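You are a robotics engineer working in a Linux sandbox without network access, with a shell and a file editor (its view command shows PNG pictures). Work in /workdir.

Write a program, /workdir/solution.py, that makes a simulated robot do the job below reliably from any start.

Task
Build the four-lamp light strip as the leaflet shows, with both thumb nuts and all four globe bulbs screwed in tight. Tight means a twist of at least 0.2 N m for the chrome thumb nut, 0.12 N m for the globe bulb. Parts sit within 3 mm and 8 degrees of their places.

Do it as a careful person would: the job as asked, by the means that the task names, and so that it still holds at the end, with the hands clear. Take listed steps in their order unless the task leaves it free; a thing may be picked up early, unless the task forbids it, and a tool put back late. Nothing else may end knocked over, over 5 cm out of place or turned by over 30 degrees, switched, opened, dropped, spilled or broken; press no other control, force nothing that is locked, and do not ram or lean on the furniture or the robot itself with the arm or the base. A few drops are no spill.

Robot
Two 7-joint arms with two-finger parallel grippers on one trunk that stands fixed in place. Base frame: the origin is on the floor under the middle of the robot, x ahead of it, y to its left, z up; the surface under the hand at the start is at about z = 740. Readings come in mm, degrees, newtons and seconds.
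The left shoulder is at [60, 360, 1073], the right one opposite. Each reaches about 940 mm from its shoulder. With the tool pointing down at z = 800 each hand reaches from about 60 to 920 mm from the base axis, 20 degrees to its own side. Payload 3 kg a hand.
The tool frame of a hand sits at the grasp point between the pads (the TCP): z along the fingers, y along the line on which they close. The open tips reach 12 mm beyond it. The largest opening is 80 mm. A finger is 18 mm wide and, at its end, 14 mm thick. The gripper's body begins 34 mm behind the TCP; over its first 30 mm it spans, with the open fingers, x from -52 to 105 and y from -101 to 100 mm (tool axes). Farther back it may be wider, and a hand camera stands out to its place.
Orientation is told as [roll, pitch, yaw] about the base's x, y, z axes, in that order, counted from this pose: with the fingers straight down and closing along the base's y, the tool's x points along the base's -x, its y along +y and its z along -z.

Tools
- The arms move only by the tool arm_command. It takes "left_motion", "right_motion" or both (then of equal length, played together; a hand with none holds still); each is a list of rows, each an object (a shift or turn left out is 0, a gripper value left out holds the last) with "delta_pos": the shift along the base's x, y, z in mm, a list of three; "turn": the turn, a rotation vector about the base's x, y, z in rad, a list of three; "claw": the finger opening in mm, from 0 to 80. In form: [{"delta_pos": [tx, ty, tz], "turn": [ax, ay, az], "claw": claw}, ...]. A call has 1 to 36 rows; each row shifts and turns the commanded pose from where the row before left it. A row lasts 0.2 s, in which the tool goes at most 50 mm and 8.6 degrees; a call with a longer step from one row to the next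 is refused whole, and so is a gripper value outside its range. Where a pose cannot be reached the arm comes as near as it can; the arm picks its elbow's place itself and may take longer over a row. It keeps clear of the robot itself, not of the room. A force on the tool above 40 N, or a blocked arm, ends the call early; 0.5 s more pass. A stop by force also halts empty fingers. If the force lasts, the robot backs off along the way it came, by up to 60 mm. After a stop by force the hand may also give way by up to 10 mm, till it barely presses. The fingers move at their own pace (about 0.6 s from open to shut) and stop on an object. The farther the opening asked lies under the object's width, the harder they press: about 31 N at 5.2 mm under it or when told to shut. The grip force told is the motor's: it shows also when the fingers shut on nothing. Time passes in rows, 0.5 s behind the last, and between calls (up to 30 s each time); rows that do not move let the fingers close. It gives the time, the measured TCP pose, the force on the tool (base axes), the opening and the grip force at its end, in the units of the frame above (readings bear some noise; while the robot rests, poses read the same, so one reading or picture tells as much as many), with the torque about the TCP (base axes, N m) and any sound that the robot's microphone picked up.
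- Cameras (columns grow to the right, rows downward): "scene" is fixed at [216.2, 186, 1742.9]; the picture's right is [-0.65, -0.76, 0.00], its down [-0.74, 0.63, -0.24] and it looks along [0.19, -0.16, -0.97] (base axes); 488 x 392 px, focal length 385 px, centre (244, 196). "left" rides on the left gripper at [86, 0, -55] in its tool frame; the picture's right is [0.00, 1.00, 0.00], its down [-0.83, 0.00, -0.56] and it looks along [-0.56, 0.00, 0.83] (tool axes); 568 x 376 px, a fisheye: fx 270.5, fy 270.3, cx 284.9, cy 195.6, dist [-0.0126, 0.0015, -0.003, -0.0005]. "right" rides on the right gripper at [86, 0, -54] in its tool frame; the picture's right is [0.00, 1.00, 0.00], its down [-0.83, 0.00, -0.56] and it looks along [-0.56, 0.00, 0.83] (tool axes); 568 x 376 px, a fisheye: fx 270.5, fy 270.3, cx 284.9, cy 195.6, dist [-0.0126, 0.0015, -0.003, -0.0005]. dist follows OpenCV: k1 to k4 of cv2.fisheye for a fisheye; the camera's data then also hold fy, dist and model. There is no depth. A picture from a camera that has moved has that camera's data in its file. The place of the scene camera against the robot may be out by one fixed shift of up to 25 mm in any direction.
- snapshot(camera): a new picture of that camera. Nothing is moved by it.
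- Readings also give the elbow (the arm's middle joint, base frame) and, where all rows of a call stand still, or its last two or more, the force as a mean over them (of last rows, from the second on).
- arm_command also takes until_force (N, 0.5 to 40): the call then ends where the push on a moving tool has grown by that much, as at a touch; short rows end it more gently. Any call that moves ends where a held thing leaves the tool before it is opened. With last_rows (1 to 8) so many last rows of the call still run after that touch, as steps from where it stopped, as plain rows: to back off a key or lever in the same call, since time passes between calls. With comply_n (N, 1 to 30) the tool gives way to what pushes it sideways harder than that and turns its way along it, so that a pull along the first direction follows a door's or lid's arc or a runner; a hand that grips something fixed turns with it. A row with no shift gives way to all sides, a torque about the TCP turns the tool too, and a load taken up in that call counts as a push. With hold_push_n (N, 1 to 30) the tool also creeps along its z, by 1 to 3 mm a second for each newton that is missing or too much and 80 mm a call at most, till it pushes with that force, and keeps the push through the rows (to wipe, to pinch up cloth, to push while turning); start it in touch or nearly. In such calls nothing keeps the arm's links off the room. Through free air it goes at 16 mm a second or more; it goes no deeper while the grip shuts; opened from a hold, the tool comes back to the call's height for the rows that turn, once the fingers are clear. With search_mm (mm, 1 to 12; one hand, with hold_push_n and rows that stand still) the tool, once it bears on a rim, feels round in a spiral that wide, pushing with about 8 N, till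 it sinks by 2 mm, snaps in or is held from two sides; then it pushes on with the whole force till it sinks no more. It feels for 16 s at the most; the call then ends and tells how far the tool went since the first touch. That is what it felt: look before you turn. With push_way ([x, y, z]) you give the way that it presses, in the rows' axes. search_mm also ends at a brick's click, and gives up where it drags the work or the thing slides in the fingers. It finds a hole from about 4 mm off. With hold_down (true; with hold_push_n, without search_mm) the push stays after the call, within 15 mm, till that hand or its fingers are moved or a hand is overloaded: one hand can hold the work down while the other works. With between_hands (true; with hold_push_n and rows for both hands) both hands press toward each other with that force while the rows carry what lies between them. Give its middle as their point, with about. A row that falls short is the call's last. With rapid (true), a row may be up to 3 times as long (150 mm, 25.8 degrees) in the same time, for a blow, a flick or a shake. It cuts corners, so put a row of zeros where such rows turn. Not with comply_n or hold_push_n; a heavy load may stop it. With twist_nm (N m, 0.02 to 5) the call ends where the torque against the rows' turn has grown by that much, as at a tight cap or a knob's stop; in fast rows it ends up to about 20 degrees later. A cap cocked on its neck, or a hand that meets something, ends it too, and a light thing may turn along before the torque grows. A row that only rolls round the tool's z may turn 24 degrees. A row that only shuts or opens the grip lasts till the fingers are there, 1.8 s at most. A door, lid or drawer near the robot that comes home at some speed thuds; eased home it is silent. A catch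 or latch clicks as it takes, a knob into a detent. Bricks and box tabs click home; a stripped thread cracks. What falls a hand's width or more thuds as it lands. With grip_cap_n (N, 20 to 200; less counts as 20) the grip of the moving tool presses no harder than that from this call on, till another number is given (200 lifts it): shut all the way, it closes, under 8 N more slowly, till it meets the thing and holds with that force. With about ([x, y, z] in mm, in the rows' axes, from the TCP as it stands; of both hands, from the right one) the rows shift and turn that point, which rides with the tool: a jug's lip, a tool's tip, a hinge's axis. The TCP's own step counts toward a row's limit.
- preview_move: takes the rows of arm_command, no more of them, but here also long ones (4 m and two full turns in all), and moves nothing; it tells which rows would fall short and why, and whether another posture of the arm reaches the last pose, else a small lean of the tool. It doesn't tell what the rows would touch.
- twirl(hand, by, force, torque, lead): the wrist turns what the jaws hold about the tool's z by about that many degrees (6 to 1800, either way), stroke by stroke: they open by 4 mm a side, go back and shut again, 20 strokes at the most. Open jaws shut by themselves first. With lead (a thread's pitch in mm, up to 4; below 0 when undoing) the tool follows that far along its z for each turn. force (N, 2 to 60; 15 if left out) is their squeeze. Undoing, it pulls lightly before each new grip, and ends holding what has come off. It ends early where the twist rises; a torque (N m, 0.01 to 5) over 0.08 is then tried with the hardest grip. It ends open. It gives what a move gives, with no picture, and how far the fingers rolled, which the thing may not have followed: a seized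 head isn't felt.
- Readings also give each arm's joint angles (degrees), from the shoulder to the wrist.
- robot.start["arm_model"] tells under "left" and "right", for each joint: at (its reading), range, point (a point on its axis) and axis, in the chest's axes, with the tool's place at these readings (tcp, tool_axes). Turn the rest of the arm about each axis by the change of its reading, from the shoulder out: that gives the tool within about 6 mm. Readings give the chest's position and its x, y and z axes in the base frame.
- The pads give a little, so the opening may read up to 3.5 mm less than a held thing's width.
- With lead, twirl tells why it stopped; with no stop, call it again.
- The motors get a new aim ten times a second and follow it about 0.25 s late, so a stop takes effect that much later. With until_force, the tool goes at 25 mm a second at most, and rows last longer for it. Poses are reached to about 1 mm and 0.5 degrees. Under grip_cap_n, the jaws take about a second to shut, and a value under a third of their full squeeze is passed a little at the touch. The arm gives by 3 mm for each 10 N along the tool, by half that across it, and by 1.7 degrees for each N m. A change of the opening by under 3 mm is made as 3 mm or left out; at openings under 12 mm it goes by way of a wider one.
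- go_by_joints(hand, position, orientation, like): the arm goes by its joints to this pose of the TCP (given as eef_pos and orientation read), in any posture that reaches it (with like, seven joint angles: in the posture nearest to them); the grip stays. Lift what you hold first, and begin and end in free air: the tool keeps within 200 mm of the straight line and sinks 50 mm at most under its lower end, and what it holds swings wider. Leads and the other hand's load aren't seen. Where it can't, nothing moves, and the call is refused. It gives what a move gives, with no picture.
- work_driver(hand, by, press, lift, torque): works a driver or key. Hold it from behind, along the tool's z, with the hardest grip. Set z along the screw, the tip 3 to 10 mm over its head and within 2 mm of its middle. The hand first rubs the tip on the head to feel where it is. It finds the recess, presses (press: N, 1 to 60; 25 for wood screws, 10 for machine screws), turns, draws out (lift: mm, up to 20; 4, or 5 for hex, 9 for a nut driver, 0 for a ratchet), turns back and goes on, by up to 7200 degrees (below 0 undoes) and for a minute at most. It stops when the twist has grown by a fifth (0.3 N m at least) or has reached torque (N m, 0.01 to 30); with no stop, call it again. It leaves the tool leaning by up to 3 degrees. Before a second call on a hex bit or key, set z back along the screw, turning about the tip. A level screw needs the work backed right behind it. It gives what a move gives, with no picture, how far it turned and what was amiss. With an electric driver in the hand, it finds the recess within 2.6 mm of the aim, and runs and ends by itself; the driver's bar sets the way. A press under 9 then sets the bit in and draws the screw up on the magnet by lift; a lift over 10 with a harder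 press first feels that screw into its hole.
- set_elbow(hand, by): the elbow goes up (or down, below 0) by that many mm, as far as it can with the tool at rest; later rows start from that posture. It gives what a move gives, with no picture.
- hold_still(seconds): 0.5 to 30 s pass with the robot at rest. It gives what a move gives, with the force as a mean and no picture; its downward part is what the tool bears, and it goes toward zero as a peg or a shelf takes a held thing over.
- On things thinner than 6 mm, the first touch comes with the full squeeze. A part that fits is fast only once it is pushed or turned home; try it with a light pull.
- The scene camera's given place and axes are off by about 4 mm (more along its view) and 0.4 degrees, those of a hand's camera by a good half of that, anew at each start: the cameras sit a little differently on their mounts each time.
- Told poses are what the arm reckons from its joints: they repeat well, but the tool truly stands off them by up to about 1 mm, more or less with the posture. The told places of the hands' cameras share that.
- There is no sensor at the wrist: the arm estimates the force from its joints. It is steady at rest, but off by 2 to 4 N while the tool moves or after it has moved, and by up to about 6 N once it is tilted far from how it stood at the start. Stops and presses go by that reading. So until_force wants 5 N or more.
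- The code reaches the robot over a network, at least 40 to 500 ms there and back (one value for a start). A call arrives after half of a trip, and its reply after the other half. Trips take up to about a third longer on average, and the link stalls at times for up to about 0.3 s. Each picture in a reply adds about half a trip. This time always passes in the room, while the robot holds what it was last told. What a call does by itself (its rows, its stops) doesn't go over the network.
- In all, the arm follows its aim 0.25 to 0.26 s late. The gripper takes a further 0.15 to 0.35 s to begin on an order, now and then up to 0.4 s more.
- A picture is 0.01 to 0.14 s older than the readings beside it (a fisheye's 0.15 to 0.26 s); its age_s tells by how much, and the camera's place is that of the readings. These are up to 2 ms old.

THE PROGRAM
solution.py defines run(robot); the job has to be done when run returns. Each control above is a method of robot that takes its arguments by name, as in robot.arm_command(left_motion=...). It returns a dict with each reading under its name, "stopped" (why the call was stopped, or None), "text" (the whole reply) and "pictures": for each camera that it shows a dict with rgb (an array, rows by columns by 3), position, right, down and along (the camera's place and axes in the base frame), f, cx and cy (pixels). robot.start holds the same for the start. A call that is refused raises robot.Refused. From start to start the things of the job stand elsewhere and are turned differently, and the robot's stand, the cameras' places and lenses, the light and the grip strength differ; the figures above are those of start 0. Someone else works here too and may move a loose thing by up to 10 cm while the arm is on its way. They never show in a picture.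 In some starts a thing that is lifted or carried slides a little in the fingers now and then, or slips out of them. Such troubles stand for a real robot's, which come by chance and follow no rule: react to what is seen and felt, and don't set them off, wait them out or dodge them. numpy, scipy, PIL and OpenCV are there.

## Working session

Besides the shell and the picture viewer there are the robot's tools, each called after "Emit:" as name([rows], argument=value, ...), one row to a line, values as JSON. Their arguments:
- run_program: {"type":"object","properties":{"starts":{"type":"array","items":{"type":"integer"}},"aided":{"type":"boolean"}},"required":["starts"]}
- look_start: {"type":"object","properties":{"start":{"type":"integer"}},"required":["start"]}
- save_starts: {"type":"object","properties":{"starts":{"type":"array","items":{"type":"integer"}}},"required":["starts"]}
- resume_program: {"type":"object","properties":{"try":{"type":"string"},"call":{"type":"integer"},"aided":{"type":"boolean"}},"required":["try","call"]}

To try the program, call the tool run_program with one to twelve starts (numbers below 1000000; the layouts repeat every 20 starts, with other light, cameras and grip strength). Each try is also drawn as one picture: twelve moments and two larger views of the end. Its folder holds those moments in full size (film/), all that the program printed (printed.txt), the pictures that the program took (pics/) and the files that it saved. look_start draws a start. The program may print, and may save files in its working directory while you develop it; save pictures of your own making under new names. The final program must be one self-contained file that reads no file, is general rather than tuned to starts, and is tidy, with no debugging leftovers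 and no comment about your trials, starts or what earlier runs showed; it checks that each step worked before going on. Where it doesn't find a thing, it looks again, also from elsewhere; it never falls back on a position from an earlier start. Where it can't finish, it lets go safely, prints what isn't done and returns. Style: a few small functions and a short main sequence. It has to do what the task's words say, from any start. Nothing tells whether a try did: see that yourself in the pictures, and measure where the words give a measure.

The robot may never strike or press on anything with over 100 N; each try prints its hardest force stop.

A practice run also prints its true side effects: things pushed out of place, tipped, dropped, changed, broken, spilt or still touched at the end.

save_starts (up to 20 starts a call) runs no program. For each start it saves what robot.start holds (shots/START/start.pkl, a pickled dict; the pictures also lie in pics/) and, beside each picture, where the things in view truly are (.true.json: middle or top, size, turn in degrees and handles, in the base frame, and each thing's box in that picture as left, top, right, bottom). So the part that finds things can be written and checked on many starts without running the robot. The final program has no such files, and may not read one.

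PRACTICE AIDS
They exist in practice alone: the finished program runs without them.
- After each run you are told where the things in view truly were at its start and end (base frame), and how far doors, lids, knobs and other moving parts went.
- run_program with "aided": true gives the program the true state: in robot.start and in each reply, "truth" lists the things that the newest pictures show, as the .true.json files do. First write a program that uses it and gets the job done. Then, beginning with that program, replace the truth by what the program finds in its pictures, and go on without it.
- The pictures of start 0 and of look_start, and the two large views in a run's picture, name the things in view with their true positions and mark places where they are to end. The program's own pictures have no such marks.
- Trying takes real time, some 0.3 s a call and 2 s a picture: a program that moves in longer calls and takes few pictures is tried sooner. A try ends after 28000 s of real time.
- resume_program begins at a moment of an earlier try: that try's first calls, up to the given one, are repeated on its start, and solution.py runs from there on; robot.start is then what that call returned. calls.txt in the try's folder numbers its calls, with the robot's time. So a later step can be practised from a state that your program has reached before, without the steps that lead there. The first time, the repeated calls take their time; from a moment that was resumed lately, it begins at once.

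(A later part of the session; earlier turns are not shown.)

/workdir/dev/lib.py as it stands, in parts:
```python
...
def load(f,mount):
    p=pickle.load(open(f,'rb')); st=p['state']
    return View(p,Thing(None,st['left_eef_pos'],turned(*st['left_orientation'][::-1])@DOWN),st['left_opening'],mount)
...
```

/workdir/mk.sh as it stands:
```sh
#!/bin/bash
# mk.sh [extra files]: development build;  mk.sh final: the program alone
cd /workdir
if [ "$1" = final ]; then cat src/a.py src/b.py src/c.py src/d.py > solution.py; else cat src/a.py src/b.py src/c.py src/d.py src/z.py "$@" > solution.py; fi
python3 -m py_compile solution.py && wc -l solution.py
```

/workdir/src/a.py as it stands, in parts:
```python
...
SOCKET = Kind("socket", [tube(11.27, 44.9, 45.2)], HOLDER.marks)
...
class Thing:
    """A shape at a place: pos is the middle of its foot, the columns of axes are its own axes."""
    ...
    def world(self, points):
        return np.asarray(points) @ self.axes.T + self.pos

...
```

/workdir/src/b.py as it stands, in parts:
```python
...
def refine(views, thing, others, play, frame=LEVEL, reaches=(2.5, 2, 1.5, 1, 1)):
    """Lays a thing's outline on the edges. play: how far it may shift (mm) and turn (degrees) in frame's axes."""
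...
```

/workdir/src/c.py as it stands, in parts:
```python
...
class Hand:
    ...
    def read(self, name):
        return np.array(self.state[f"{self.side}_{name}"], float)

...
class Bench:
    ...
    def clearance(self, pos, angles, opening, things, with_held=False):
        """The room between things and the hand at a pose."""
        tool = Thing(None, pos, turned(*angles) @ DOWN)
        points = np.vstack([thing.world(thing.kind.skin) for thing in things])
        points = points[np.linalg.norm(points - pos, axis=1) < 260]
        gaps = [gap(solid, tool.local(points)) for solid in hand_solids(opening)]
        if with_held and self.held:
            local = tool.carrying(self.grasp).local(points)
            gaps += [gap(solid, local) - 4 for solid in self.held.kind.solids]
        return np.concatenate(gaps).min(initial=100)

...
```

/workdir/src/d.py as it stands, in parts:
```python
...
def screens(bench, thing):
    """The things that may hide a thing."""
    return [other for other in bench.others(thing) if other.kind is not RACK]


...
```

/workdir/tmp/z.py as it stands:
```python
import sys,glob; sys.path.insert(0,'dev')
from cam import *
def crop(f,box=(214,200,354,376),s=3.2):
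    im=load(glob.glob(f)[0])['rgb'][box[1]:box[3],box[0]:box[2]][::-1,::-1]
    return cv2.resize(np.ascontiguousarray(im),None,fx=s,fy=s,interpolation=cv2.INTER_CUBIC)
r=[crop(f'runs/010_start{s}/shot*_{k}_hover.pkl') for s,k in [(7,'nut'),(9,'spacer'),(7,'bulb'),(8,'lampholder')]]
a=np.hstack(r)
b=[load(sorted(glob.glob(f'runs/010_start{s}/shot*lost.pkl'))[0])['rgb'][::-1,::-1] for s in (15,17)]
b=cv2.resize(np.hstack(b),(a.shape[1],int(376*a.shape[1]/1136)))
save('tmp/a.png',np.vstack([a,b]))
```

```bash
cd /workdir && cat src/d.py src/z.py dev/first3.py
```

```text
# ---------------------------------------------------------------- finding the parts

SURE = 0.38  # the match that counts as having found a thing


def survey(bench):
    """Finds the whole kit and calibrates the camera on it."""
    views = bench.overviews
    for viewpoints in ([(520, 0, 360, 22), (480, 200, 240, 15), (480, -100, 240, 15)],
                       [(420, 100, 400, 15), (560, 250, 300, 25), (560, -150, 300, 25)]):
        views[:] = [bench.look_from([x, y, TABLE_Z + z], 0, pitch) for x, y, z, pitch in viewpoints]
        found = []
        for kind, count in KIT.items():
            matches = search(views[:1] if kind.radius > 100 else views, kind, found, [500, 0], [280, 450],
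                             [bench.board_z], count)
            found += [thing for score, thing in matches if score > SURE]
        if len(found) == sum(KIT.values()):
            break
    else:
        raise Failure("some parts of the kit can't be seen")
    bench.things, bench.pan, bench.loose = found, found[0], found[1:]
    level = np.median([thing.pos[2] for thing in found])
    for thing in found:
        thing.pos[2], thing.axes = level, turned(thing.yaw)
    views = views + [bench.look_from(bench.pan.pos + [x, 0, z], yaw, pitch) for x, z, yaw, pitch in (
        (15, 150, 0, 25), (-85, 130, 0, -15), (0, 130, 0, 0), (0, 130, -90, 0), (0, 150, -180, 0))]
    calibrate(views, found, bench.mount, (6, 5, 4, 3, 2, 1.5, 1, 1))
    bench.board_z = bench.pan.pos[2]
    bench.things = found + [Thing(RACK, thing.pos) for thing in found if thing.kind is BULB]


def screens(bench, thing):
    """The things that may hide a thing."""
    return [other for other in bench.others(thing) if other.kind is not RACK]


def find_again(bench, part):
    """Looks for a part that isn't where it was, standing or fallen, in ever wider circles."""
    known, grounds = screens(bench, part), bench.board_z + np.array([-BOARD_THICKNESS, 0, 10, 27, 39])
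    for span, height, yaws in ((130, 130, (0, 0, -90)), (200, 190, (-45, -135, -180)), (420, 300, (0, 0, -90))):
        middle = np.clip(part.grasp_point, [330, -220, 0], [520, 380, np.inf])
        views = [bench.look_from([*(middle + turned(yaw) @ [40, side * height / 2, 0])[:2], bench.board_z + height],
                                 yaw, 15) for yaw, side in zip(yaws, (1, -1, 0))]
        score, match = search(views, part.kind, known, part.grasp_point, [span, span], grounds, 1, fallen=True)[0]
        if score > SURE:
            part.pos, part.axes = match.pos, match.axes
            if part.tilt < 12:
                settle(bench, part)
            return
    raise Failure(f"a {part.kind.name} is lost")


def settle(bench, part):
    """Puts an upright part level, and on the board or the table if it is that near to one."""
    part.axes = turned(part.yaw)
    for ground in (bench.board_z, bench.board_z - BOARD_THICKNESS):
        if abs(part.pos[2] - ground) < 2.5:
            part.pos[2] = ground


def measure(bench, view, part):
    """Measures a resting part in a close picture. Tells whether it is there."""
    others, turns = screens(bench, part), part.kind.period or part.fallen
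    seen = Thing(part.kind, part.pos, part.axes)
    refine([view], seen, others, [1, 1, 0, 0, 0, 3 * bool(turns)])
    if evidence([view], seen, others)[0] < SURE + 0.1:
        snap(view, seen, others, [10, 10, 0], (0, -4, 4, -8, 8) if turns else (0,))
        refine([view], seen, others, [2, 2, 0, 0, 0, 3 * bool(turns)])
    if evidence([view], seen, others)[0] < SURE - 0.08:
        return False
    part.pos, part.axes = seen.pos, seen.axes
    return True


def gone(bench, view, part):
    """Whether a picture shows plainly that a part has left its place."""
    others = screens(bench, part)
    match, share = evidence([view], part, others)
    return share > 0.8 and match < 0.2 and not measure(bench, view, Thing(part.kind, part.pos, part.axes))


# ---------------------------------------------------------------- picking and placing

NUDGES = [(0, 0), (0.8, 0), (-0.8, 0), (0, 0.8), (0, -0.8), (1.6, 0), (-1.6, 0), (1.1, 1.1), (-1.1, -1.1),
          (1.1, -1.1), (-1.1, 1.1), (0, 1.8), (0, -1.8), (2.6, 0), (-2.6, 0), (0, 2.8), (0, -2.8)]


def handiest(bench, poses, opening, part):
    """The index of the hand pose (pos, angles) that best joins room for the hand with ease for the wrist."""
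    def merit(pos, angles):
        strain = abs(angles[0] + 190) - 50 if angles[1] > 30 else abs(angles[0] + 75) - 125
        room = bench.clearance(pos, angles, opening, bench.others(part))
        ease = -abs(angles[0] + 190 * (angles[1] > 30)) / 120
        return min(room, 5) + min(room, 12) / 10 + ease - 100 * (strain > 0)
    return int(np.argmax([merit(*pose) for pose in poses]))


def grasp_pose(bench, part, opening):
    """Where the hand takes a part from above."""
    if part.fallen:  # if there is room, with its top toward the camera, so that it can be tipped up
        toward = np.degrees(np.arctan2(-part.axes[1, 2], -part.axes[0, 2]))
        low, high = bench.hand.wrist_range()
        yaws = [low + (toward + turn - low) % 360 for turn in (0, 180, 90, -90)[:2 if part.kind is BULB else 4]]
        poses = [(part.grasp_point + max(0, 13.5 - part.kind.width / 2) * UP, np.array([yaw, 0, 0]))
                 for yaw in yaws if low + 5 < yaw < high - 5]
        return max(poses, key=lambda pose: min(2, bench.clearance(*pose, opening, bench.others(part))))
    yaws = [wrap(part.yaw + 70, 180) - 70] if part.kind is COVER else range(-180, 46, 15)
    poses = [(part.grasp_point, np.array([yaw, 0.0, 0.0])) for yaw in yaws]
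    return poses[handiest(bench, poses, opening, part)]


def still_there(bench, view, part):
    """Measures a part in a picture, and looks for it and for any other loose part that has left its place."""
    missing = [] if measure(bench, view, part) else [part]
    missing += [other for other in bench.loose if other is not part and gone(bench, view, other)]
    for other in missing:
        find_again(bench, other)
    return not missing


def pick(bench, part):
    """Takes a part, looking twice on the way down. Tells whether it is in the fingers."""
    hand, kind = bench.hand, part.kind
    opening = min(80, max(kind.width + 18, part.fallen * (kind.height + 8)))
    top = part.world(kind.skin)[:, 2].max()
    if part.fallen:
        bench.travel([*part.grasp_point[:2], top + 65], np.array([-90.0, 0, 0]))
    pos, angles = grasp_pose(bench, part, opening)
    bench.travel([*pos[:2], top + 65], angles, opening)
    if not still_there(bench, bench.look(), part):
        return False
    bench.move([*part.grasp_point[:2], top + 24], pace=10, rest=3)
    view = bench.look()
    if not still_there(bench, view, part):
        return False
    bench.move([*(hand.pos + part.grasp_point - view.tool.pos)[:2], hand.pos[2]], squared(hand.angles, part))
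    if bench.lower(pos[2]):
        hand.grip(0)
        if hand.read("opening") > min(kind.width, kind.height) - 6:
            bench.hold(part)
            return True
        hand.grip(opening)
    find_again(bench, part)
    return False


def squared(angles, part):
    """The hand's angles, turned a little so that its pads lie flat on a part that calls for that."""
    way = part.axes[:, 2] if part.fallen else part.axes[:, 0]
    off = wrap(np.degrees(np.arctan2(way[1], way[0])) - angles[0], 90)
    return angles + [off * (part.fallen or part.kind is COVER), 0, 0]


def measure_grasp(bench, view):
    """Measures how the held part sits in the fingers; it may have slid down."""
    kind, others, frame = bench.held.kind, screens(bench, bench.held), turned(bench.hand.angles[0])
    play = [0.3, 0.5, 3, 0.3, 3 if kind in (BULB, COVER) else 0.3, 3 * bool(kind.period)]
    kept, slid = (view.tool.carrying(bench.grasp) for _ in range(2))
    snap(view, slid, others, [0, 0, 20])
    for guess in (kept, slid):
        refine([view], guess, others, play, frame)
    better = evidence([view], slid, others)[0] > evidence([view], kept, others)[0] + 0.1
    bench.grasp = view.tool.seeing(slid if better else kept)


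def seat_of(bench, step, along, view=None):
    """A part's final place, measured anew if a picture is given."""
    guide, spot = bench.pan, [along, 0, 0]
    if step.guide is COVER:
        guide = next(thing for thing in bench.things if thing.kind is COVER)
    elif step.guide is not PAN:
        guide, spot = nearest(bench.things, HOLDER, bench.pan.world(spot)), [0, 0, 0]
    if view:
        seen = Thing(step.guide, guide.pos, guide.axes)
        others = [bench.held] if step.guide is SOCKET else screens(bench, guide)
        refine([view], seen, others, [0.7, 0.7, 0, 0, 0, 0.2])
        guide.pos, guide.axes = seen.pos, seen.axes
    return Thing(step.kind, [*guide.world(spot)[:2], bench.board_z + step.foot], bench.pan.axes)


def nearest(things, kind, point):
    return min((thing for thing in things if thing.kind is kind), key=lambda t: np.linalg.norm(t.pos - point))


def hand_pose(bench, pos, axes):
    """The pose of the hand that gives the held part a place."""
    tool_axes = axes @ bench.grasp.axes.T
    yaw, pitch, roll = Rotation.from_matrix(tool_axes @ DOWN).as_euler("xyz", degrees=True)[::-1]
    return pos - tool_axes @ bench.grasp.pos, np.array([wrap(yaw + 90) - 90, pitch, roll])


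def insert(bench, step, along):
    """Sets the held part on its seat, feeling round the aim if it catches on a rim. Tells whether it went in."""
    hand, part, seat = bench.hand, bench.held, seat_of(bench, step, along)
    rest = (step.thread.depth if step.thread else 0) * UP
    above = (step.entry + 16 - step.foot) * UP - rest
    turns = [turned(turn) for turn in range(0, 360, part.kind.period or 15)]
    poses = [hand_pose(bench, seat.pos + rest, turn @ seat.axes) for turn in turns]
    choice = handiest(bench, poses, part.kind.width + 11, part)
    bench.travel(poses[choice][0] + above, poses[choice][1])
    for nudge in NUDGES:
        view = bench.look()
        measure_grasp(bench, view)
        seat = seat_of(bench, step, along, view)
        pos, angles = hand_pose(bench, seat.pos + rest, turns[choice] @ seat.axes)
        depth, aim = pos[2], hand.pos + pos - view.tool.pos + turned(angles[0]) @ [*nudge, 0]
        bench.move(aim + above / 2 + (step.entry - step.foot) * UP / 2,
                   hand.angles + wrap(angles - hand.read("orientation")[::-1]), pace=6, rest=1)
        for _ in range(2):
            bench.lower(aim[2] - 2.5, pace=3)
            if hand.read("eef_pos")[2] < depth + 2:
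                return True
        bench.move([*hand.pos[:2], aim[2] + above[2]], pace=8, rest=3)
    return False


def let_go(bench):
    """Opens the fingers and draws the hand up."""
    bench.held = None
    bench.hand.grip(min(80, bench.hand.read("opening") + 11))
    bench.move(bench.hand.pos + 55 * UP, pace=12, rest=3)


def set_down(bench, spot, angles):
    """Puts the held part down at a spot, as gently as the hand's bulk allows."""
    tool = Thing(None, [0, 0, 0], turned(*angles) @ DOWN)
    part = tool.carrying(bench.grasp)
    hand_low = min(tool.world(skin(solid, 200))[:, 2].min() for solid in hand_solids(0))
    pos = spot - np.r_[part.grasp_point[:2], min(part.world(part.kind.skin)[:, 2].min() + 1, hand_low - 2)]
    bench.travel(pos + 30 * UP, angles)
    bench.lower(pos[2])
    let_go(bench)


def free_spot(bench):
    """A bare place on the table, beside the kit, where the hand can lie over."""
    view = bench.overviews[1]
    clutter = np.abs(view.softened(1.5))
    spots = lattice([450, 380, bench.board_z - BOARD_THICKNESS], [80, 200, 0], 20)
    costs = [view.sample(clutter, lattice(spot - [40, 0, 0], [90, 115, 0], 5)).mean() * 1e4
             + np.linalg.norm(spot - bench.pan.pos) / 10 for spot in spots]
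    return spots[np.argmin(costs)]


def stand_up(bench):
    """Tips the held, fallen part upright on a free spot, or first lays it there to take it the right way round."""
    part, (ahead, aside, down) = bench.held, bench.grasp.axes[:, 2]
    if ahead > 0.8:
        angles = [-190, min(72, 90 - part.kind.lean + np.degrees(np.arcsin(down))), 0]
    else:
        angles = [-90 + np.degrees(np.arctan2(aside, ahead)) / 2, 0, 0]
    set_down(bench, free_spot(bench), np.array(angles, float))
    find_again(bench, part)


def screw_in(bench, step, seat):
    """Screws the held part down until it is tight, and checks that it went all the way."""
    hand, part, thread = bench.hand, bench.held, step.thread
    opening = part.kind.width + 14
    part.pos, part.axes = seat.pos + thread.depth * UP, LEVEL
    if np.linalg.norm(hand.read("eef_pos") - part.grasp_point) > 3.5 or abs(hand.angles[1]) > 3:
        let_go(bench)
        bench.travel(part.grasp_point + 50 * UP, np.array([-90.0, 0, 0]), opening)
        bench.lower(part.grasp_point[2])
    bench.held = None
    for _ in range(6):
        tight = hand.twirl(min(1800, 360 * (part.pos[2] - seat.pos[2]) / thread.lead + 200), thread)
        bench.move([*seat.pos[:2], hand.pos[2]], hand.angles * [1, 0, 0], rest=3)
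        view, others = bench.look(), screens(bench, part)
        part.pos[2] = max(seat.pos[2], hand.pos[2] - part.kind.grip)
        snap(view, part, others, [0, 0, 6])
        refine([view], part, others, [0.2, 0.2, 3, 0, 0, 0])
        if tight and part.pos[2] < seat.pos[2] + 2:
            part.pos = seat.pos
            bench.move(hand.pos + 55 * UP, pace=12)
            return
        part.pos[2] = np.clip(part.pos[2], seat.pos[2], seat.pos[2] + thread.depth)
        bench.move([*seat.pos[:2], part.grasp_point[2]])
    raise Failure(f"a {part.kind.name} doesn't come tight")


def seated(part, seat):
    off = wrap(part.yaw - seat.yaw, part.kind.period) if part.kind.period else 0
    return np.linalg.norm(part.pos - seat.pos) < 2.5 and part.tilt < 5 and abs(off) < 6


def fit_part(bench, step, along):
    """Brings one part to its seat, finding it again whenever it is moved, slips or falls."""
    part = nearest(bench.loose, step.kind, seat_of(bench, step, along).pos)
    for _ in range(12):
        try:
            if not pick(bench, part):
                continue
            if part.fallen and not (part.kind is BULB and bench.grasp.axes[0, 2] > 0.8):
                stand_up(bench)
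            elif not insert(bench, step, along):
                set_down(bench, *bench.origin)
                find_again(bench, part)
            elif step.thread:
                screw_in(bench, step, seat_of(bench, step, along))
            else:
                let_go(bench)
                part.pos[2], part.axes = bench.board_z + step.foot, turned(part.yaw)
                if not (measure(bench, bench.look(), part) and seated(part, seat_of(bench, step, along))):
                    find_again(bench, part)
        except Slipped:
            part.pos[2] = bench.board_z
            find_again(bench, part)
        if seated(part, seat_of(bench, step, along)):
            bench.loose.remove(part)
            return
    raise Failure(f"a {part.kind.name} doesn't go into its place")


def clear_away(bench):
    """Puts down what is held, and lifts the open hand clear of the work."""
    try:
        if bench.held:
            set_down(bench, *bench.origin)
    except (Failure, Slipped):
        bench.held = None
    bench.hand.grip(80)
    bench.hand.move([*bench.hand.pos[:2], bench.board_z + 260])


def run(robot):
    bench, to_do = Bench(robot), [(step, along) for step in STEPS for along in step.places]
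    try:
        Hand(robot, "right").move([400, -420, TABLE_Z + 310])
        survey(bench)
        while to_do:
            fit_part(bench, *to_do[0])
            to_do.pop(0)
    except (Failure, robot.Refused) as trouble:
        print(f"Stopped: {trouble}. Not fitted:", ", ".join(step.kind.name for step, _ in to_do))
    clear_away(bench)


# ---- development wrapper
import pickle, time, functools
np.set_printoptions(precision=2, suppress=True, linewidth=200)
_LOG = open('log.txt', 'w'); _B = [None]; _N = [0]; _TR = [None]
def log(*a, loud=False):
    t = _B[0].hand.state['time_s'] if _B[0] else 0
    print('%6.1f' % t, *a, file=_LOG, flush=True)
    if loud: print('%.0f' % t, *a)
def _ts(t): return '%s %s yaw %.2f tilt %.1f' % (t.kind.name if t.kind else '', t.pos, t.yaw, t.tilt)
_WORD = {'lampholder': 'lampholder', 'spacer': 'spacer', 'thumb nut': 'nut', 'sleeve': 'sleeve', 'bulb': 'bulb', 'cover': 'cover', 'back pan': 'pan'}
def _true(t):
    T = [o for o in (_TR[0] or []) if _WORD[t.kind.name] in o['name']]
    if not T: return ''
    o = min(T, key=lambda o: np.linalg.norm(np.array(o['centre']) - t.world([0, 0, t.kind.height / 2])))
    return 'TRUE %s foot %s yaw %s tilt %s' % (o['centre'], o['foot_top_z'][0], o['yaw'], o['tilt'])
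def _look(self):
    rep = self.robot.snapshot(camera='left'); p = rep['pictures']['left']; _TR[0] = rep.get('truth')
    v = View(p, self.hand.tool, float(self.hand.read('opening')), self.mount)
    d = dict(p); d['state'] = {k: x for k, x in self.hand.state.items() if k != 'pictures'}; d['truth'] = _TR[0]
    d['things'] = [(t.kind.name, t.pos.copy(), t.axes.copy()) for t in self.things]; d['mount'] = (self.mount.pos, self.mount.axes)
    d['held'] = self.things.index(self.held) if self.held else None
    pickle.dump(d, open('v%03d.pkl' % _N[0], 'wb')); log('look', _N[0], v.tool.pos, self.hand.read('orientation'), 'cmd', self.hand.pos, self.hand.angles); _N[0] += 1
    return v
Bench.look = _look
def _hook(owner, name, after):
    f = getattr(owner, name) if owner else globals()[name]
    @functools.wraps(f)
    def g(*a, **k):
        t0 = time.time(); r = f(*a, **k); after(r, time.time() - t0, *a, **k); return r
    setattr(owner, name, g) if owner else globals().__setitem__(name, g)
_hook(Bench, '__init__', lambda r, dt, b, robot: _B.__setitem__(0, b))
def _extra(st): return ' | '.join(l[:230] for l in st['text'].split('\n') if not l.startswith(('time_s', 'left_', 'right_', 'chest', 'left joints', 'right joints', 'truth')))
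def _send(r, dt, h, rows, **g):
    x = _extra(h.state)
    if x and not g: log('  reply', h.read('eef_pos'), h.read('opening'), x, loud=not r)
_hook(Hand, 'send', _send)
_hook(Bench, 'lower', lambda r, dt, b, z, **k: log('  lower', '%.1f' % z, r, b.hand.read('eef_pos'), 'F', b.hand.read('force'), _extra(b.hand.state)[:110]))
_hook(Hand, 'twirl', lambda r, dt, h, d, t: log('  twirl %.0f' % d, r, h.read('eef_pos'), h.read('orientation'), h.angles, _extra(h.state)))
_hook(None, 'survey', lambda r, dt, b: log('survey %.0fs' % dt, 'mount', b.mount.pos, 'board %.2f' % b.board_z, _ts(b.pan)))
_hook(None, 'search', lambda r, dt, v, kind, *a, **k: log('  search %.0fs' % dt, [('%.2f' % s, _ts(t)) for s, t in r]))
_hook(None, 'find_again', lambda r, dt, b, p: log('FOUND AGAIN', _ts(p), _true(p), loud=True))
_hook(None, 'measure', lambda r, dt, b, v, p: log('  measure', r, _ts(p), np.array(evidence([v], p, screens(b, p) if p in b.things else [])), _true(p)))
_hook(Bench, 'hold', lambda r, dt, b, p: log('  hold', b.width, b.grasp.pos))
_hook(None, 'measure_grasp', lambda r, dt, b, v: log('  grasp', b.grasp.pos, 'axis', b.grasp.axes[:, 2] * 57.3, _ts(v.tool.carrying(b.grasp)), np.array(evidence([v], v.tool.carrying(b.grasp), screens(b, b.held))), _true(b.held)))
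_hook(None, 'seat_of', lambda r, dt, b, s, a, view=None: view and log('  seat', _ts(r)))
_hook(None, 'insert', lambda r, dt, b, s, a: log('  inserted', r))
_hook(None, 'fit_part', lambda r, dt, b, s, a: log('DONE', s.kind.name, a, 'real %.0fs' % dt))
STEPS[:] = [s._replace(thread=s.thread) for s in STEPS[:3]]
```

```bash
cd /workdir && python3 - <<'E'
s=open('src/c.py').read()
s=s.replace("points = np.vstack([thing.world(thing.kind.skin) for thing in things])","points = np.vstack([np.empty((0, 3))] + [thing.world(thing.kind.skin) for thing in things])")
open('src/c.py','w').write(s)
E
./mk.sh dev/first3.py; ls runs | tail -5; python3 - <<'E'
import pickle,glob
d=pickle.load(open(sorted(glob.glob('/workdir/runs/011_start0/shot_*rest.pkl'))[0],'rb'))
print(d.keys())
print(d['truth'][0] if d.get('truth') else None)
E
```

```text
944 solution.py
011_start3
011_start4
011_start5
012_start0
012_start1
dict_keys(['position', 'right', 'down', 'along', 'f', 'cx', 'cy', 'fy', 'dist', 'model', 'age_s', 'rgb', 'tag', 'cam', 'state', 'keys', 'truth'])
None
```

Emit:
run_program(starts=[0], aided=true)

```text
start 0: the program ran to its end; ended at 260 s after 151 calls; force stops 0; side effects: none; picture: runs/013_start0/film.png
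truly, at the start (base frame, mm): porcelain lampholder middle [333.0, 220.0, 775.0], turned -90.0 degrees; brass lamp sleeve middle [397.0, 222.0, 764.0], turned -90.0 degrees; porcelain lampholder middle [333.0, 155.0, 775.0], turned -90.0 degrees; brass lamp sleeve middle [397.0, 155.0, 764.0], turned -90.0 degrees; porcelain lampholder middle [333.0, -55.0, 775.0], turned -90.0 degrees; brass lamp sleeve middle [397.0, -55.0, 764.0], turned -90.0 degrees; porcelain lampholder middle [333.0, -120.0, 775.0], turned -90.0 degrees; brass lamp sleeve middle [397.0, -122.0, 764.0], turned -90.0 degrees; black spacer middle [333.0, 85.0, 762.0], turned -90.0 degrees; black spacer middle [333.0, 15.0, 762.0], turned -90.0 degrees; chrome lamp cover middle [573.0, 50.0, 762.0], turned -90.0 degrees; chrome thumb nut middle [397.0, 85.0, 761.0], turned -90.0 degrees; chrome thumb nut middle [397.0, 15.0, 761.0], turned -90.0 degrees; globe bulb middle [335.0, 295.0, 789.0], turned -90.0 degrees; globe bulb middle [419.0, 295.0, 789.0], turned -90.0 degrees; globe bulb middle [335.0, -195.0, 789.0], turned -90.0 degrees
truly, at the end (base frame, mm): porcelain lampholder middle [485.0, 208.0, 779.0], turned -90.0 degrees; brass lamp sleeve middle [397.0, 222.0, 764.0], turned -90.0 degrees; porcelain lampholder middle [485.0, 102.0, 779.0], turned -90.0 degrees; brass lamp sleeve middle [397.0, 155.0, 764.0], turned -90.0 degrees; porcelain lampholder middle [485.0, -3.0, 779.0], turned -90.0 degrees; brass lamp sleeve middle [397.0, -55.0, 764.0], turned -90.0 degrees; porcelain lampholder middle [484.0, -108.0, 779.0], turned 180.0 degrees; brass lamp sleeve middle [397.0, -122.0, 764.0], turned -90.0 degrees; black spacer middle [485.0, 154.0, 766.0], turned -135.0 degrees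; chrome lamp cover middle [484.0, 49.0, 768.0], turned -90.0 degrees; chrome thumb nut middle [397.0, 85.0, 761.0], turned -90.0 degrees; chrome thumb nut middle [397.0, 15.0, 761.0], turned -90.0 degrees; globe bulb middle [335.0, 295.0, 789.0], turned -90.0 degrees; globe bulb middle [419.0, 295.0, 789.0], turned -90.0 degrees; globe bulb middle [335.0, -195.0, 789.0], turned -90.0 degrees; globe bulb middle [419.0, -195.0, 789.0], turned -90.0 degrees
```

```bash
cd /workdir && cut -c1-260 runs/013_start0/log.txt
```

```text
   6.3 look 0 [ 519.5    0.9 1100.1] [-0.1 22.   0.2] cmd [ 519.8     0.36 1100.04] [ 0.08 22.   -0.04]
  10.8 look 1 [479.9 200.3 980. ] [ 0.  15.1  0. ] cmd [479.96 200.12 980.  ] [ 0.   15.04  0.  ]
  13.8 look 2 [479.6 -99.6 980.1] [ 0.  15.1  0. ] cmd [479.84 -99.84 980.04] [ 0.   15.04  0.  ]
  13.8   search 17s [('0.43', 'back pan [482.08  44.67 749.65] yaw 89.83 tilt 0.0')]
  13.8   search 8s [('0.74', 'cover [570.29  44.43 750.28] yaw 89.95 tilt 0.0')]
  13.8   search 1s [('0.72', 'bulb [ 416.14 -197.6   753.21] yaw -0.76 tilt 0.0'), ('0.68', 'bulb [417.41 292.01 748.6 ] yaw 0.45 tilt 0.0'), ('0.62', 'bulb [ 332.88 -197.13  753.27] yaw -0.33 tilt 0.0'), ('0.50', 'bulb [332.98 292.56 748.26] yaw -0.53 tilt 0.
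  13.8   search 1s [('0.72', 'sleeve [394.76 151.52 747.91] yaw 0.30 tilt 0.0'), ('0.70', 'sleeve [394.4  -58.69 750.64] yaw -0.89 tilt 0.0'), ('0.68', 'sleeve [395.15 218.86 747.31] yaw 0.24 tilt 0.0'), ('0.64', 'sleeve [ 394.31 -125.25  752.13] yaw 0.54 tilt
  13.8   search 8s [('0.55', 'lampholder [330.8  152.02 748.53] yaw 1.04 tilt 0.0'), ('0.55', 'lampholder [331.33 216.87 749.49] yaw 89.27 tilt 0.0'), ('0.54', 'lampholder [330.39 -58.22 750.97] yaw 87.25 tilt 0.0'), ('0.49', 'lampholder [ 330.34 -123.05  751.
  13.8   search 1s [('0.76', 'spacer [330.58  11.56 749.97] yaw -0.64 tilt 0.0'), ('0.75', 'spacer [330.58  81.65 748.93] yaw -0.47 tilt 0.0')]
  13.8   search 1s [('0.61', 'thumb nut [394.72  81.35 749.12] yaw -0.33 tilt 0.0'), ('0.55', 'thumb nut [394.49  11.24 750.3 ] yaw -0.32 tilt 0.0')]
  47.5 look 3 [496.9  44.7 900.2] [ 0.  24.9 -0.2] cmd [497.01  44.68 899.97] [-0.08 24.96  0.  ]
  51.1 look 4 [396.2  44.6 879.9] [  0.1 -14.9  -0.1] cmd [396.73  44.64 879.85] [ -0.04 -14.96   0.04]
  53.1 look 5 [481.9  44.4 880.3] [-0.1 -0.3  0. ] cmd [482.01  44.56 880.01] [ 0.   -0.12 -0.04]
  57.1 look 6 [482.3  44.7 880.3] [  0.    0.  -89.8] cmd [482.17  44.68 880.01] [-89.92   0.     0.  ]
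  62.0 look 7 [482.4  44.7 900.2] [  0.4   0.  179.9] cmd [482.21  44.68 899.97] [-180.04    0.      0.16]
  62.0 survey 84s mount [ 0.24  1.67 -0.77] board 750.85 back pan [484.88  49.52 750.85] yaw 89.97 tilt 0.0
  72.9 look 8 [332.9 -54.5 860.9] [ -0.2   0.1 -29.9] cmd [332.85 -55.01 860.99] [-29.96   0.04  -0.08]
  72.9   measure True lampholder [333.02 -55.01 750.85] yaw 89.61 tilt 0.0 [0.68 1.  ] TRUE [333.0, -55.0, 775.0] foot 752.0 yaw -90.0 tilt 0
  75.2 look 9 [332.6 -54.8 819.8] [ -0.2   0.1 -29.9] cmd [333.02 -55.01 820.05] [-29.96   0.04  -0.08]
  75.2   measure True lampholder [332.99 -55.04 750.85] yaw 89.81 tilt 0.0 [0.66 1.  ] TRUE [333.0, -55.0, 775.0] foot 752.0 yaw -90.0 tilt 0
  78.6   lower 786.8 True [333.2 -54.8 786.4] F [-1.   0.6 -0.6] 
  79.8   hold 23.0 [ 0.05  0.13 35.65]
  85.3 look 10 [484.1  -2.5 813.5] [ -0.2   0.1 -29.9] cmd [484.61  -2.82 813.5 ] [-29.8   0.1  -0.2]
  85.3   grasp [-0.04  0.32 35.96] axis [  0.13  -0.17 -57.3 ] lampholder [484.18  -2.32 777.54] yaw 89.40 tilt 0.0 [0.44 0.83] TRUE [484.0, -2.0, 802.0] foot 779.0 yaw -90.0 tilt 0
  85.3   seat lampholder [484.98  -2.74 754.85] yaw 89.98 tilt 0.0
  88.9   lower 788.3 False [485.6  -3.1 790.4] F [-0.6  0.   0.2] stopped in row 6 (left hand): the force on the tool changed by as much as was asked; the commanded pose now li
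  88.9   inserted True
  92.2 look 11 [484.6  -2.9 844.9] [ -0.2   0.1 -29.4] cmd [485.42  -3.27 845.4 ] [-29.23   0.13  -0.17]
  92.2   measure True lampholder [485.59  -2.91 754.85] yaw 89.74 tilt 0.0 [0.63 0.82] TRUE [486.0, -3.0, 779.0] foot 756.0 yaw -90.0 tilt 0
  92.2 DONE lampholder -52.5 real 34s
  95.8 look 12 [332.7 155.3 861. ] [ -0.3  -0.2 -29.8] cmd [332.83 154.93 861.03] [-29.92  -0.08  -0.12]
  95.8   measure True lampholder [333.35 154.72 750.85] yaw -0.56 tilt 0.0 [0.66 1.  ] TRUE [333.0, 155.0, 775.0] foot 752.0 yaw -90.0 tilt 0
  98.2 look 13 [333.7 155.6 820. ] [ -0.2  -0.1 -29.9] cmd [333.35 154.72 820.05] [-29.92  -0.08  -0.12]
  98.2   measure True lampholder [333.23 154.78 750.85] yaw -0.26 tilt 0.0 [0.59 1.  ] TRUE [333.0, 155.0, 775.0] foot 752.0 yaw -90.0 tilt 0
 101.5   lower 786.8 True [332.8 154.2 786.6] F [-0.8  0.7  0.1] 
 102.7   hold 23.0 [-0.13  0.13 35.85]
 108.2 look 14 [485.2 103.  813.5] [ -0.3   0.1 -29.4] cmd [485.03 102.59 813.62] [-29.5    0.04  -0.24]
 108.2   grasp [-0.2   0.36 36.13] axis [  0.02  -0.18 -57.3 ] lampholder [485.41 103.08 777.37] yaw 0.40 tilt 0.1 [0.44 0.84] TRUE [485.0, 103.0, 802.0] foot 779.0 yaw -90.0 tilt 0
 108.2   seat lampholder [485.32 102.3  754.85] yaw 89.97 tilt 0.0
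 111.9   lower 788.6 False [485.3 101.9 790.5] F [0.  0.3 0.3] stopped in row 6 (left hand): the force on the tool changed by as much as was asked; the commanded pose now li
 111.9   inserted True
 115.3 look 15 [484.2 101.9 845.5] [ -0.3   0.1 -29.9] cmd [484.85 101.77 845.5 ] [-29.93  -0.04  -0.12]
 115.3   measure True lampholder [484.92 102.33 754.85] yaw -0.56 tilt 0.0 [0.68 0.81] TRUE [485.0, 102.0, 779.0] foot 756.0 yaw -90.0 tilt 0
 115.3 DONE lampholder 52.5 real 29s
 119.0 look 16 [ 332.7 -119.8  860.6] [  0.1   0.1 -45.2] cmd [ 332.84 -120.17  860.87] [-45.08   0.04   0.04]
 119.0   measure True lampholder [ 333.13 -120.06  750.85] yaw -0.28 tilt 0.0 [0.67 1.  ] TRUE [333.0, -120.0, 775.0] foot 752.0 yaw -90.0 tilt 0
 121.4 look 17 [ 333.4 -119.7  820.3] [  0.1   0.1 -45.2] cmd [ 333.13 -120.06  820.05] [-45.08   0.04   0.04]
 121.4   measure True lampholder [ 333.26 -120.26  750.85] yaw 0.06 tilt 0.0 [0.68 1.  ] TRUE [333.0, -120.0, 775.0] foot 752.0 yaw -90.0 tilt 0
 124.8   lower 786.8 True [ 333.4 -120.6  786.7] F [-0.1  0.2 -0.4] 
 126.1   hold 22.2 [ 0.28 -0.06 35.85]
 132.5 look 18 [ 485.5 -107.1  813.3] [   0.2    0.  -135.3] cmd [ 485.18 -107.6   813.54] [-135.29    0.06    0.14]
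 132.5   grasp [ 0.31  0.3  36.34] axis [  0.1    0.12 -57.3 ] lampholder [ 486.02 -107.19  776.96] yaw -90.33 tilt 0.1 [0.45 0.81] TRUE [486.0, -107.0, 801.0] foot 778.0 yaw 180.0 tilt 0
 132.5   seat lampholder [ 485.25 -107.98  754.85] yaw 89.96 tilt 0.0
 135.7   lower 788.9 True [ 485.  -108.4  790.9] F [1.  0.3 3.4] 
 135.7   inserted True
 138.9 look 19 [ 484.4 -108.3  843.7] [   0.1    0.  -134.9] cmd [ 484.4  -108.48  843.93] [-135.01    0.16    0.06]
 138.9   measure True lampholder [ 485.66 -108.33  754.85] yaw -90.20 tilt 0.0 [0.69 0.81] TRUE [486.0, -108.0, 779.0] foot 756.0 yaw -180.0 tilt 0
 138.9 DONE lampholder -157.5 real 32s
 146.6 look 20 [333.9 219.  860.8] [-0.1  0.  44.9] cmd [333.37 219.44 860.95] [44.96  0.   -0.04]
 146.6   measure True lampholder [333.   219.57 750.85] yaw 90.12 tilt 0.0 [0.62 1.  ] TRUE [333.0, 220.0, 775.0] foot 752.0 yaw -90.0 tilt 0
 148.9 look 21 [333.1 219.2 819.9] [-0.1  0.  44.9] cmd [333.   219.57 820.05] [44.96  0.   -0.04]
 148.9   measure True lampholder [333.06 219.76 750.85] yaw 89.78 tilt 0.0 [0.66 1.  ] TRUE [333.0, 220.0, 775.0] foot 752.0 yaw -90.0 tilt 0
 152.4   lower 786.8 True [333.4 220.4 786.6] F [ 0.4 -1.3  0.1] 
 153.6   hold 22.2 [ 0.55  0.06 35.85]
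 158.9 look 22 [485.6 206.8 813.2] [-0.1  0.  44.9] cmd [485.77 207.16 813.5 ] [45.01  0.   -0.1 ]
 158.9   grasp [ 0.47  0.17 35.81] axis [  0.01  -0.09 -57.3 ] lampholder [485.2  206.54 777.39] yaw 90.02 tilt 0.0 [0.46 0.86] TRUE [485.0, 206.0, 802.0] foot 779.0 yaw -90.0 tilt 0
 158.9   seat lampholder [484.96 207.34 754.85] yaw 89.97 tilt 0.0
 162.5   lower 788.5 False [485.7 208.  790.5] F [ 0.   0.9 -0.2] stopped in row 6 (left hand): the force on the tool changed by as much as was asked; the commanded pose now li
 162.5   inserted True
 165.9 look 23 [485.6 207.8 845.5] [-0.1  0.  44.9] cmd [485.54 207.96 845.5 ] [44.96  0.01 -0.09]
 165.9   measure True lampholder [485.32 207.18 754.85] yaw 90.11 tilt 0.0 [0.63 0.82] TRUE [485.0, 208.0, 779.0] foot 756.0 yaw -90.0 tilt 0
 165.9 DONE lampholder 157.5 real 35s
 169.7 look 24 [332.8  15.  835.9] [-0.2  0.1  0.1] cmd [332.86  14.85 835.78] [ 0.04  0.04 -0.08]
 169.7   measure True spacer [333.05  14.77 750.85] yaw -0.64 tilt 0.0 [0.82 1.  ] TRUE [333.0, 15.0, 762.0] foot 752.0 yaw -90.0 tilt 0
 172.0 look 25 [333.1  14.7 794.2] [-0.2  0.1  0.1] cmd [333.05  14.77 794.7 ] [ 0.04  0.04 -0.08]
 172.0   measure True spacer [333.11  14.94 750.85] yaw -0.64 tilt 0.0 [0.77 1.  ] TRUE [333.0, 15.0, 762.0] foot 752.0 yaw -90.0 tilt 0
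 175.0   lower 768.8 True [333.4  15.  768.8] F [0.8 0.3 0.1] 
 176.4   hold 15.2 [ 0.26  0.06 17.95]
 181.4 look 26 [485.5 -55.3 824.2] [  0.   0. -44.] cmd [485.22 -55.34 824.56] [-44.17   0.06  -0.12]
 181.4   grasp [ 0.25  0.04 17.68] axis [  0.1  -0.2 -57.3] spacer [485.35 -55.1  806.52] yaw -44.75 tilt 0.2 [0.41 0.54] TRUE [485.0, -55.0, 817.0] foot 807.0 yaw -134.0 tilt 0
 181.4   seat spacer [485.04 -55.26 754.85] yaw 89.96 tilt 0.0
 186.6   lower 770.4 True [485.7 -55.8 772.6] F [-0.4  1.6  3.9] 
 186.6   inserted True
 190.4 look 27 [484.9 -55.1 825.6] [ -0.5   0.  -44.5] cmd [484.99 -55.48 825.39] [-44.46   0.16  -0.32]
 190.4   measure True spacer [485.41 -55.59 754.85] yaw -45.24 tilt 0.0 [0.79 0.81] TRUE [485.0, -55.0, 766.0] foot 756.0 yaw -135.0 tilt 0
 190.4 DONE spacer -105.0 real 30s
 194.2 look 28 [333.2  84.7 836. ] [-0.3 -0.1 -0.1] cmd [333.02  84.72 835.82] [-0.04 -0.04 -0.12]
 194.2   measure True spacer [333.14  84.7  750.85] yaw -0.47 tilt 0.0 [0.81 1.  ] TRUE [333.0, 85.0, 762.0] foot 752.0 yaw -90.0 tilt 0
 196.6 look 29 [333.5  84.4 794.8] [-0.3  0.  -0.1] cmd [333.14  84.7  794.7 ] [-0.04 -0.04 -0.12]
 196.6   measure True spacer [333.25  84.98 750.85] yaw -0.47 tilt 0.0 [0.74 1.  ] TRUE [333.0, 85.0, 762.0] foot 752.0 yaw -90.0 tilt 0
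 199.5   lower 768.8 True [332.9  85.4 768.4] F [0.9 0.2 1.4] 
 200.7   hold 15.2 [-0.25  0.09 17.55]
 205.9 look 30 [484.9 154.5 824.6] [ -0.1   0.  -44.8] cmd [484.96 154.75 824.48] [-44.72   0.    -0.22]
 205.9   grasp [-0.26  0.25 17.49] axis [ -0.    -0.29 -57.3 ] spacer [485.24 154.48 807.11] yaw -45.17 tilt 0.2 [0.48 0.54] TRUE [485.0, 155.0, 818.0] foot 808.0 yaw -135.0 tilt 0
 205.9   seat spacer [485.37 154.5  754.85] yaw 89.60 tilt 0.0
 211.5   lower 769.7 False [485.1 154.5 772.2] F [ 1.  -0.7  0.7] stopped in row 16 (left hand): the force on the tool changed by as much as was asked; the commanded pose now l
 211.5   inserted True
 214.6 look 31 [485.3 154.5 827. ] [ -0.1   0.  -44.9] cmd [485.12 154.81 827.2 ] [-44.95  -0.    -0.41]
 214.6   measure True spacer [485.28 154.46 754.85] yaw -45.27 tilt 0.0 [0.79 0.87] TRUE [485.0, 155.0, 766.0] foot 756.0 yaw -135.0 tilt 0
 214.6 DONE spacer 105.0 real 27s
 218.4 look 32 [572.7  48.8 836.2] [ -0.3   0.  -90. ] cmd [572.82  49.16 836.53] [-90.03   0.    -0.12]
 218.4   measure True cover [573.04  49.28 750.85] yaw 89.98 tilt 0.0 [0.66 0.71] TRUE [573.0, 50.0, 762.0] foot 752.0 yaw -90.0 tilt 0
 220.8 look 33 [572.6  49.  795.4] [ -0.3   0.  -90. ] cmd [573.04  49.28 795.75] [-90.03   0.    -0.12]
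 220.8   measure True cover [573.21  49.52 750.85] yaw 89.95 tilt 0.0 [0.7 0.5] TRUE [573.0, 50.0, 762.0] foot 752.0 yaw -90.0 tilt 0
 224.0   lower 766.8 True [573.5  49.3 766.6] F [ 0.2 -0.7  0.1] 
 225.7   hold 58.0 [ 0.19  0.08 15.65]
 230.1 look 34 [484.   48.7 832.9] [  0.    0.1 -90.4] cmd [484.38  49.05 832.66] [-90.37   0.1   -0.18]
 230.1   grasp [ 0.24  0.41 15.39] axis [  0.28  -0.29 -57.3 ] cover [484.41  48.96 817.51] yaw 89.42 tilt 0.3 [0.68 0.29] TRUE [484.0, 49.0, 829.0] foot 818.0 yaw -90.0 tilt 1
 230.1   seat cover [484.63  49.5  756.85] yaw 89.60 tilt 0.0
 234.3   lower 769.5 False [485.1  48.3 798.5] F [ 0.6  1.9 -2.4] stopped in row 11 (left hand): the force on the tool changed by as much as was asked; the commanded pose now l
 236.3   lower 769.5 False [484.7  49.7 783.9] F [-0.5  0.7 -4.3] stopped in row 7 (left hand): the force on the tool changed by as much as was asked; the commanded pose now li
 238.9 look 35 [484.7  49.2 832.7] [ -0.6   0.5 -90.3] cmd [484.68  49.54 832.  ] [-90.2    0.28  -0.47]
 238.9   grasp [ 0.27  0.44 14.39] axis [  3.36  -0.27 -57.2 ] cover [484.99  49.59 818.31] yaw 89.65 tilt 2.9 [0.32 0.26] TRUE [485.0, 49.0, 829.0] foot 802.0 yaw -90.0 tilt 5
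 238.9   seat cover [484.63  49.5  756.85] yaw 89.60 tilt 0.0
 243.2   lower 768.0 False [484.2  47.5 798.2] F [-0.4  0.  -2.8] stopped in row 11 (left hand): the force on the tool changed by as much as was asked; the commanded pose now l
 244.4   lower 768.0 False [484.3  47.9 798.3] F [-0.3  1.  -2.3] stopped in row 3 (left hand): the force on the tool changed by as much as was asked; the commanded pose now li
 246.6 look 36 [484.2  47.6 829.4] [  0.    3.1 -90.2] cmd [484.23  47.94 830.49] [-90.22   3.14  -0.14]
 246.6   grasp [-0.12  0.44 15.07] axis [  3.63  -0.27 -57.18] cover [484.65  48.3  814.34] yaw 89.66 tilt 0.6 [0.61 0.27] TRUE [484.0, 48.0, 826.0] foot 814.0 yaw -90.0 tilt 0
 246.6   seat cover [484.63  49.5  756.85] yaw 89.60 tilt 0.0
 250.8   lower 770.5 False [484.3  49.2 797.3] F [-0.2  1.3 -2.5] stopped in row 12 (left hand): the force on the tool changed by as much as was asked; the commanded pose now l
 253.5   lower 770.5 False [484.1  48.8 772.2] F [-0.3  0.8 -1.4] stopped in row 9 (left hand): the force on the tool changed by as much as was asked; the commanded pose now li
 253.5   inserted True
 256.8 look 37 [484.1  49.5 826.5] [ -0.6   3.9 -90.3] cmd [484.3   49.81 827.2 ] [-90.3    3.67  -0.41]
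 256.8   measure True cover [484.54  49.54 756.85] yaw 89.64 tilt 0.0 [0.59 0.51] TRUE [484.0, 49.0, 768.0] foot 758.0 yaw -90.0 tilt 0
 256.8 DONE cover 0.0 real 76s
```

View /workdir/runs/013_start0/film.png

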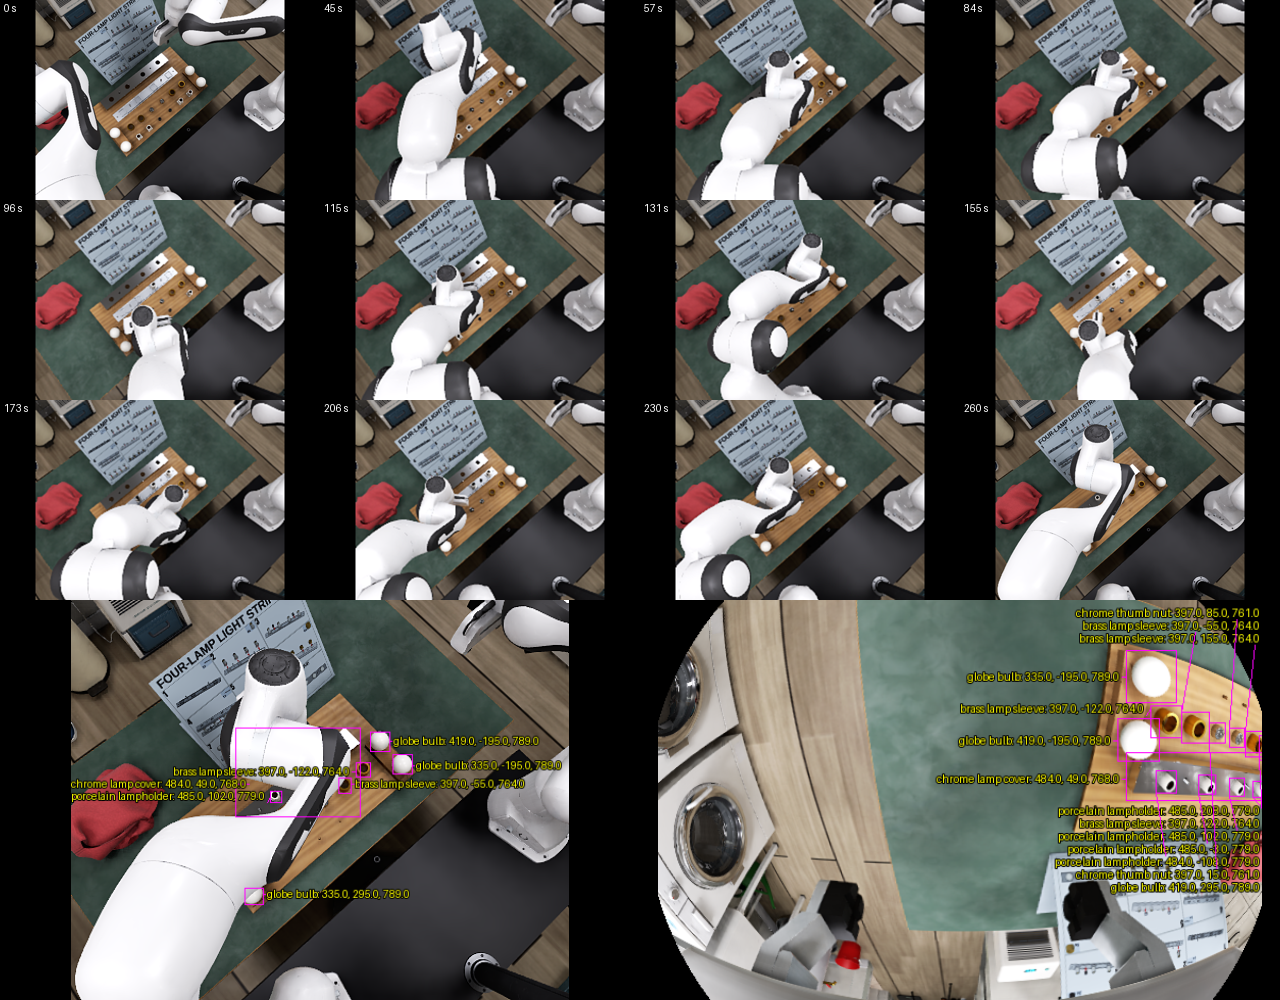

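```bash
cd /workdir && python3 - <<'E'
s=open('src/d.py').read()
old=s[s.index("    if view:\n        seen = Thing(step.guide"):s.index("    return Thing(step.kind, [*guide.world(spot)")]
new='''    if view:
        others = [bench.held] if step.guide is SOCKET else screens(bench, guide)
        guide = Thing(step.guide, guide.pos, guide.axes)
        refine([view], guide, others, [0.7, 0.7, 0, 0, 0, 0])
'''
s=s.replace(old,new)
open('src/d.py','w').write(s)
E
./mk.sh
```

```text
942 solution.py
```

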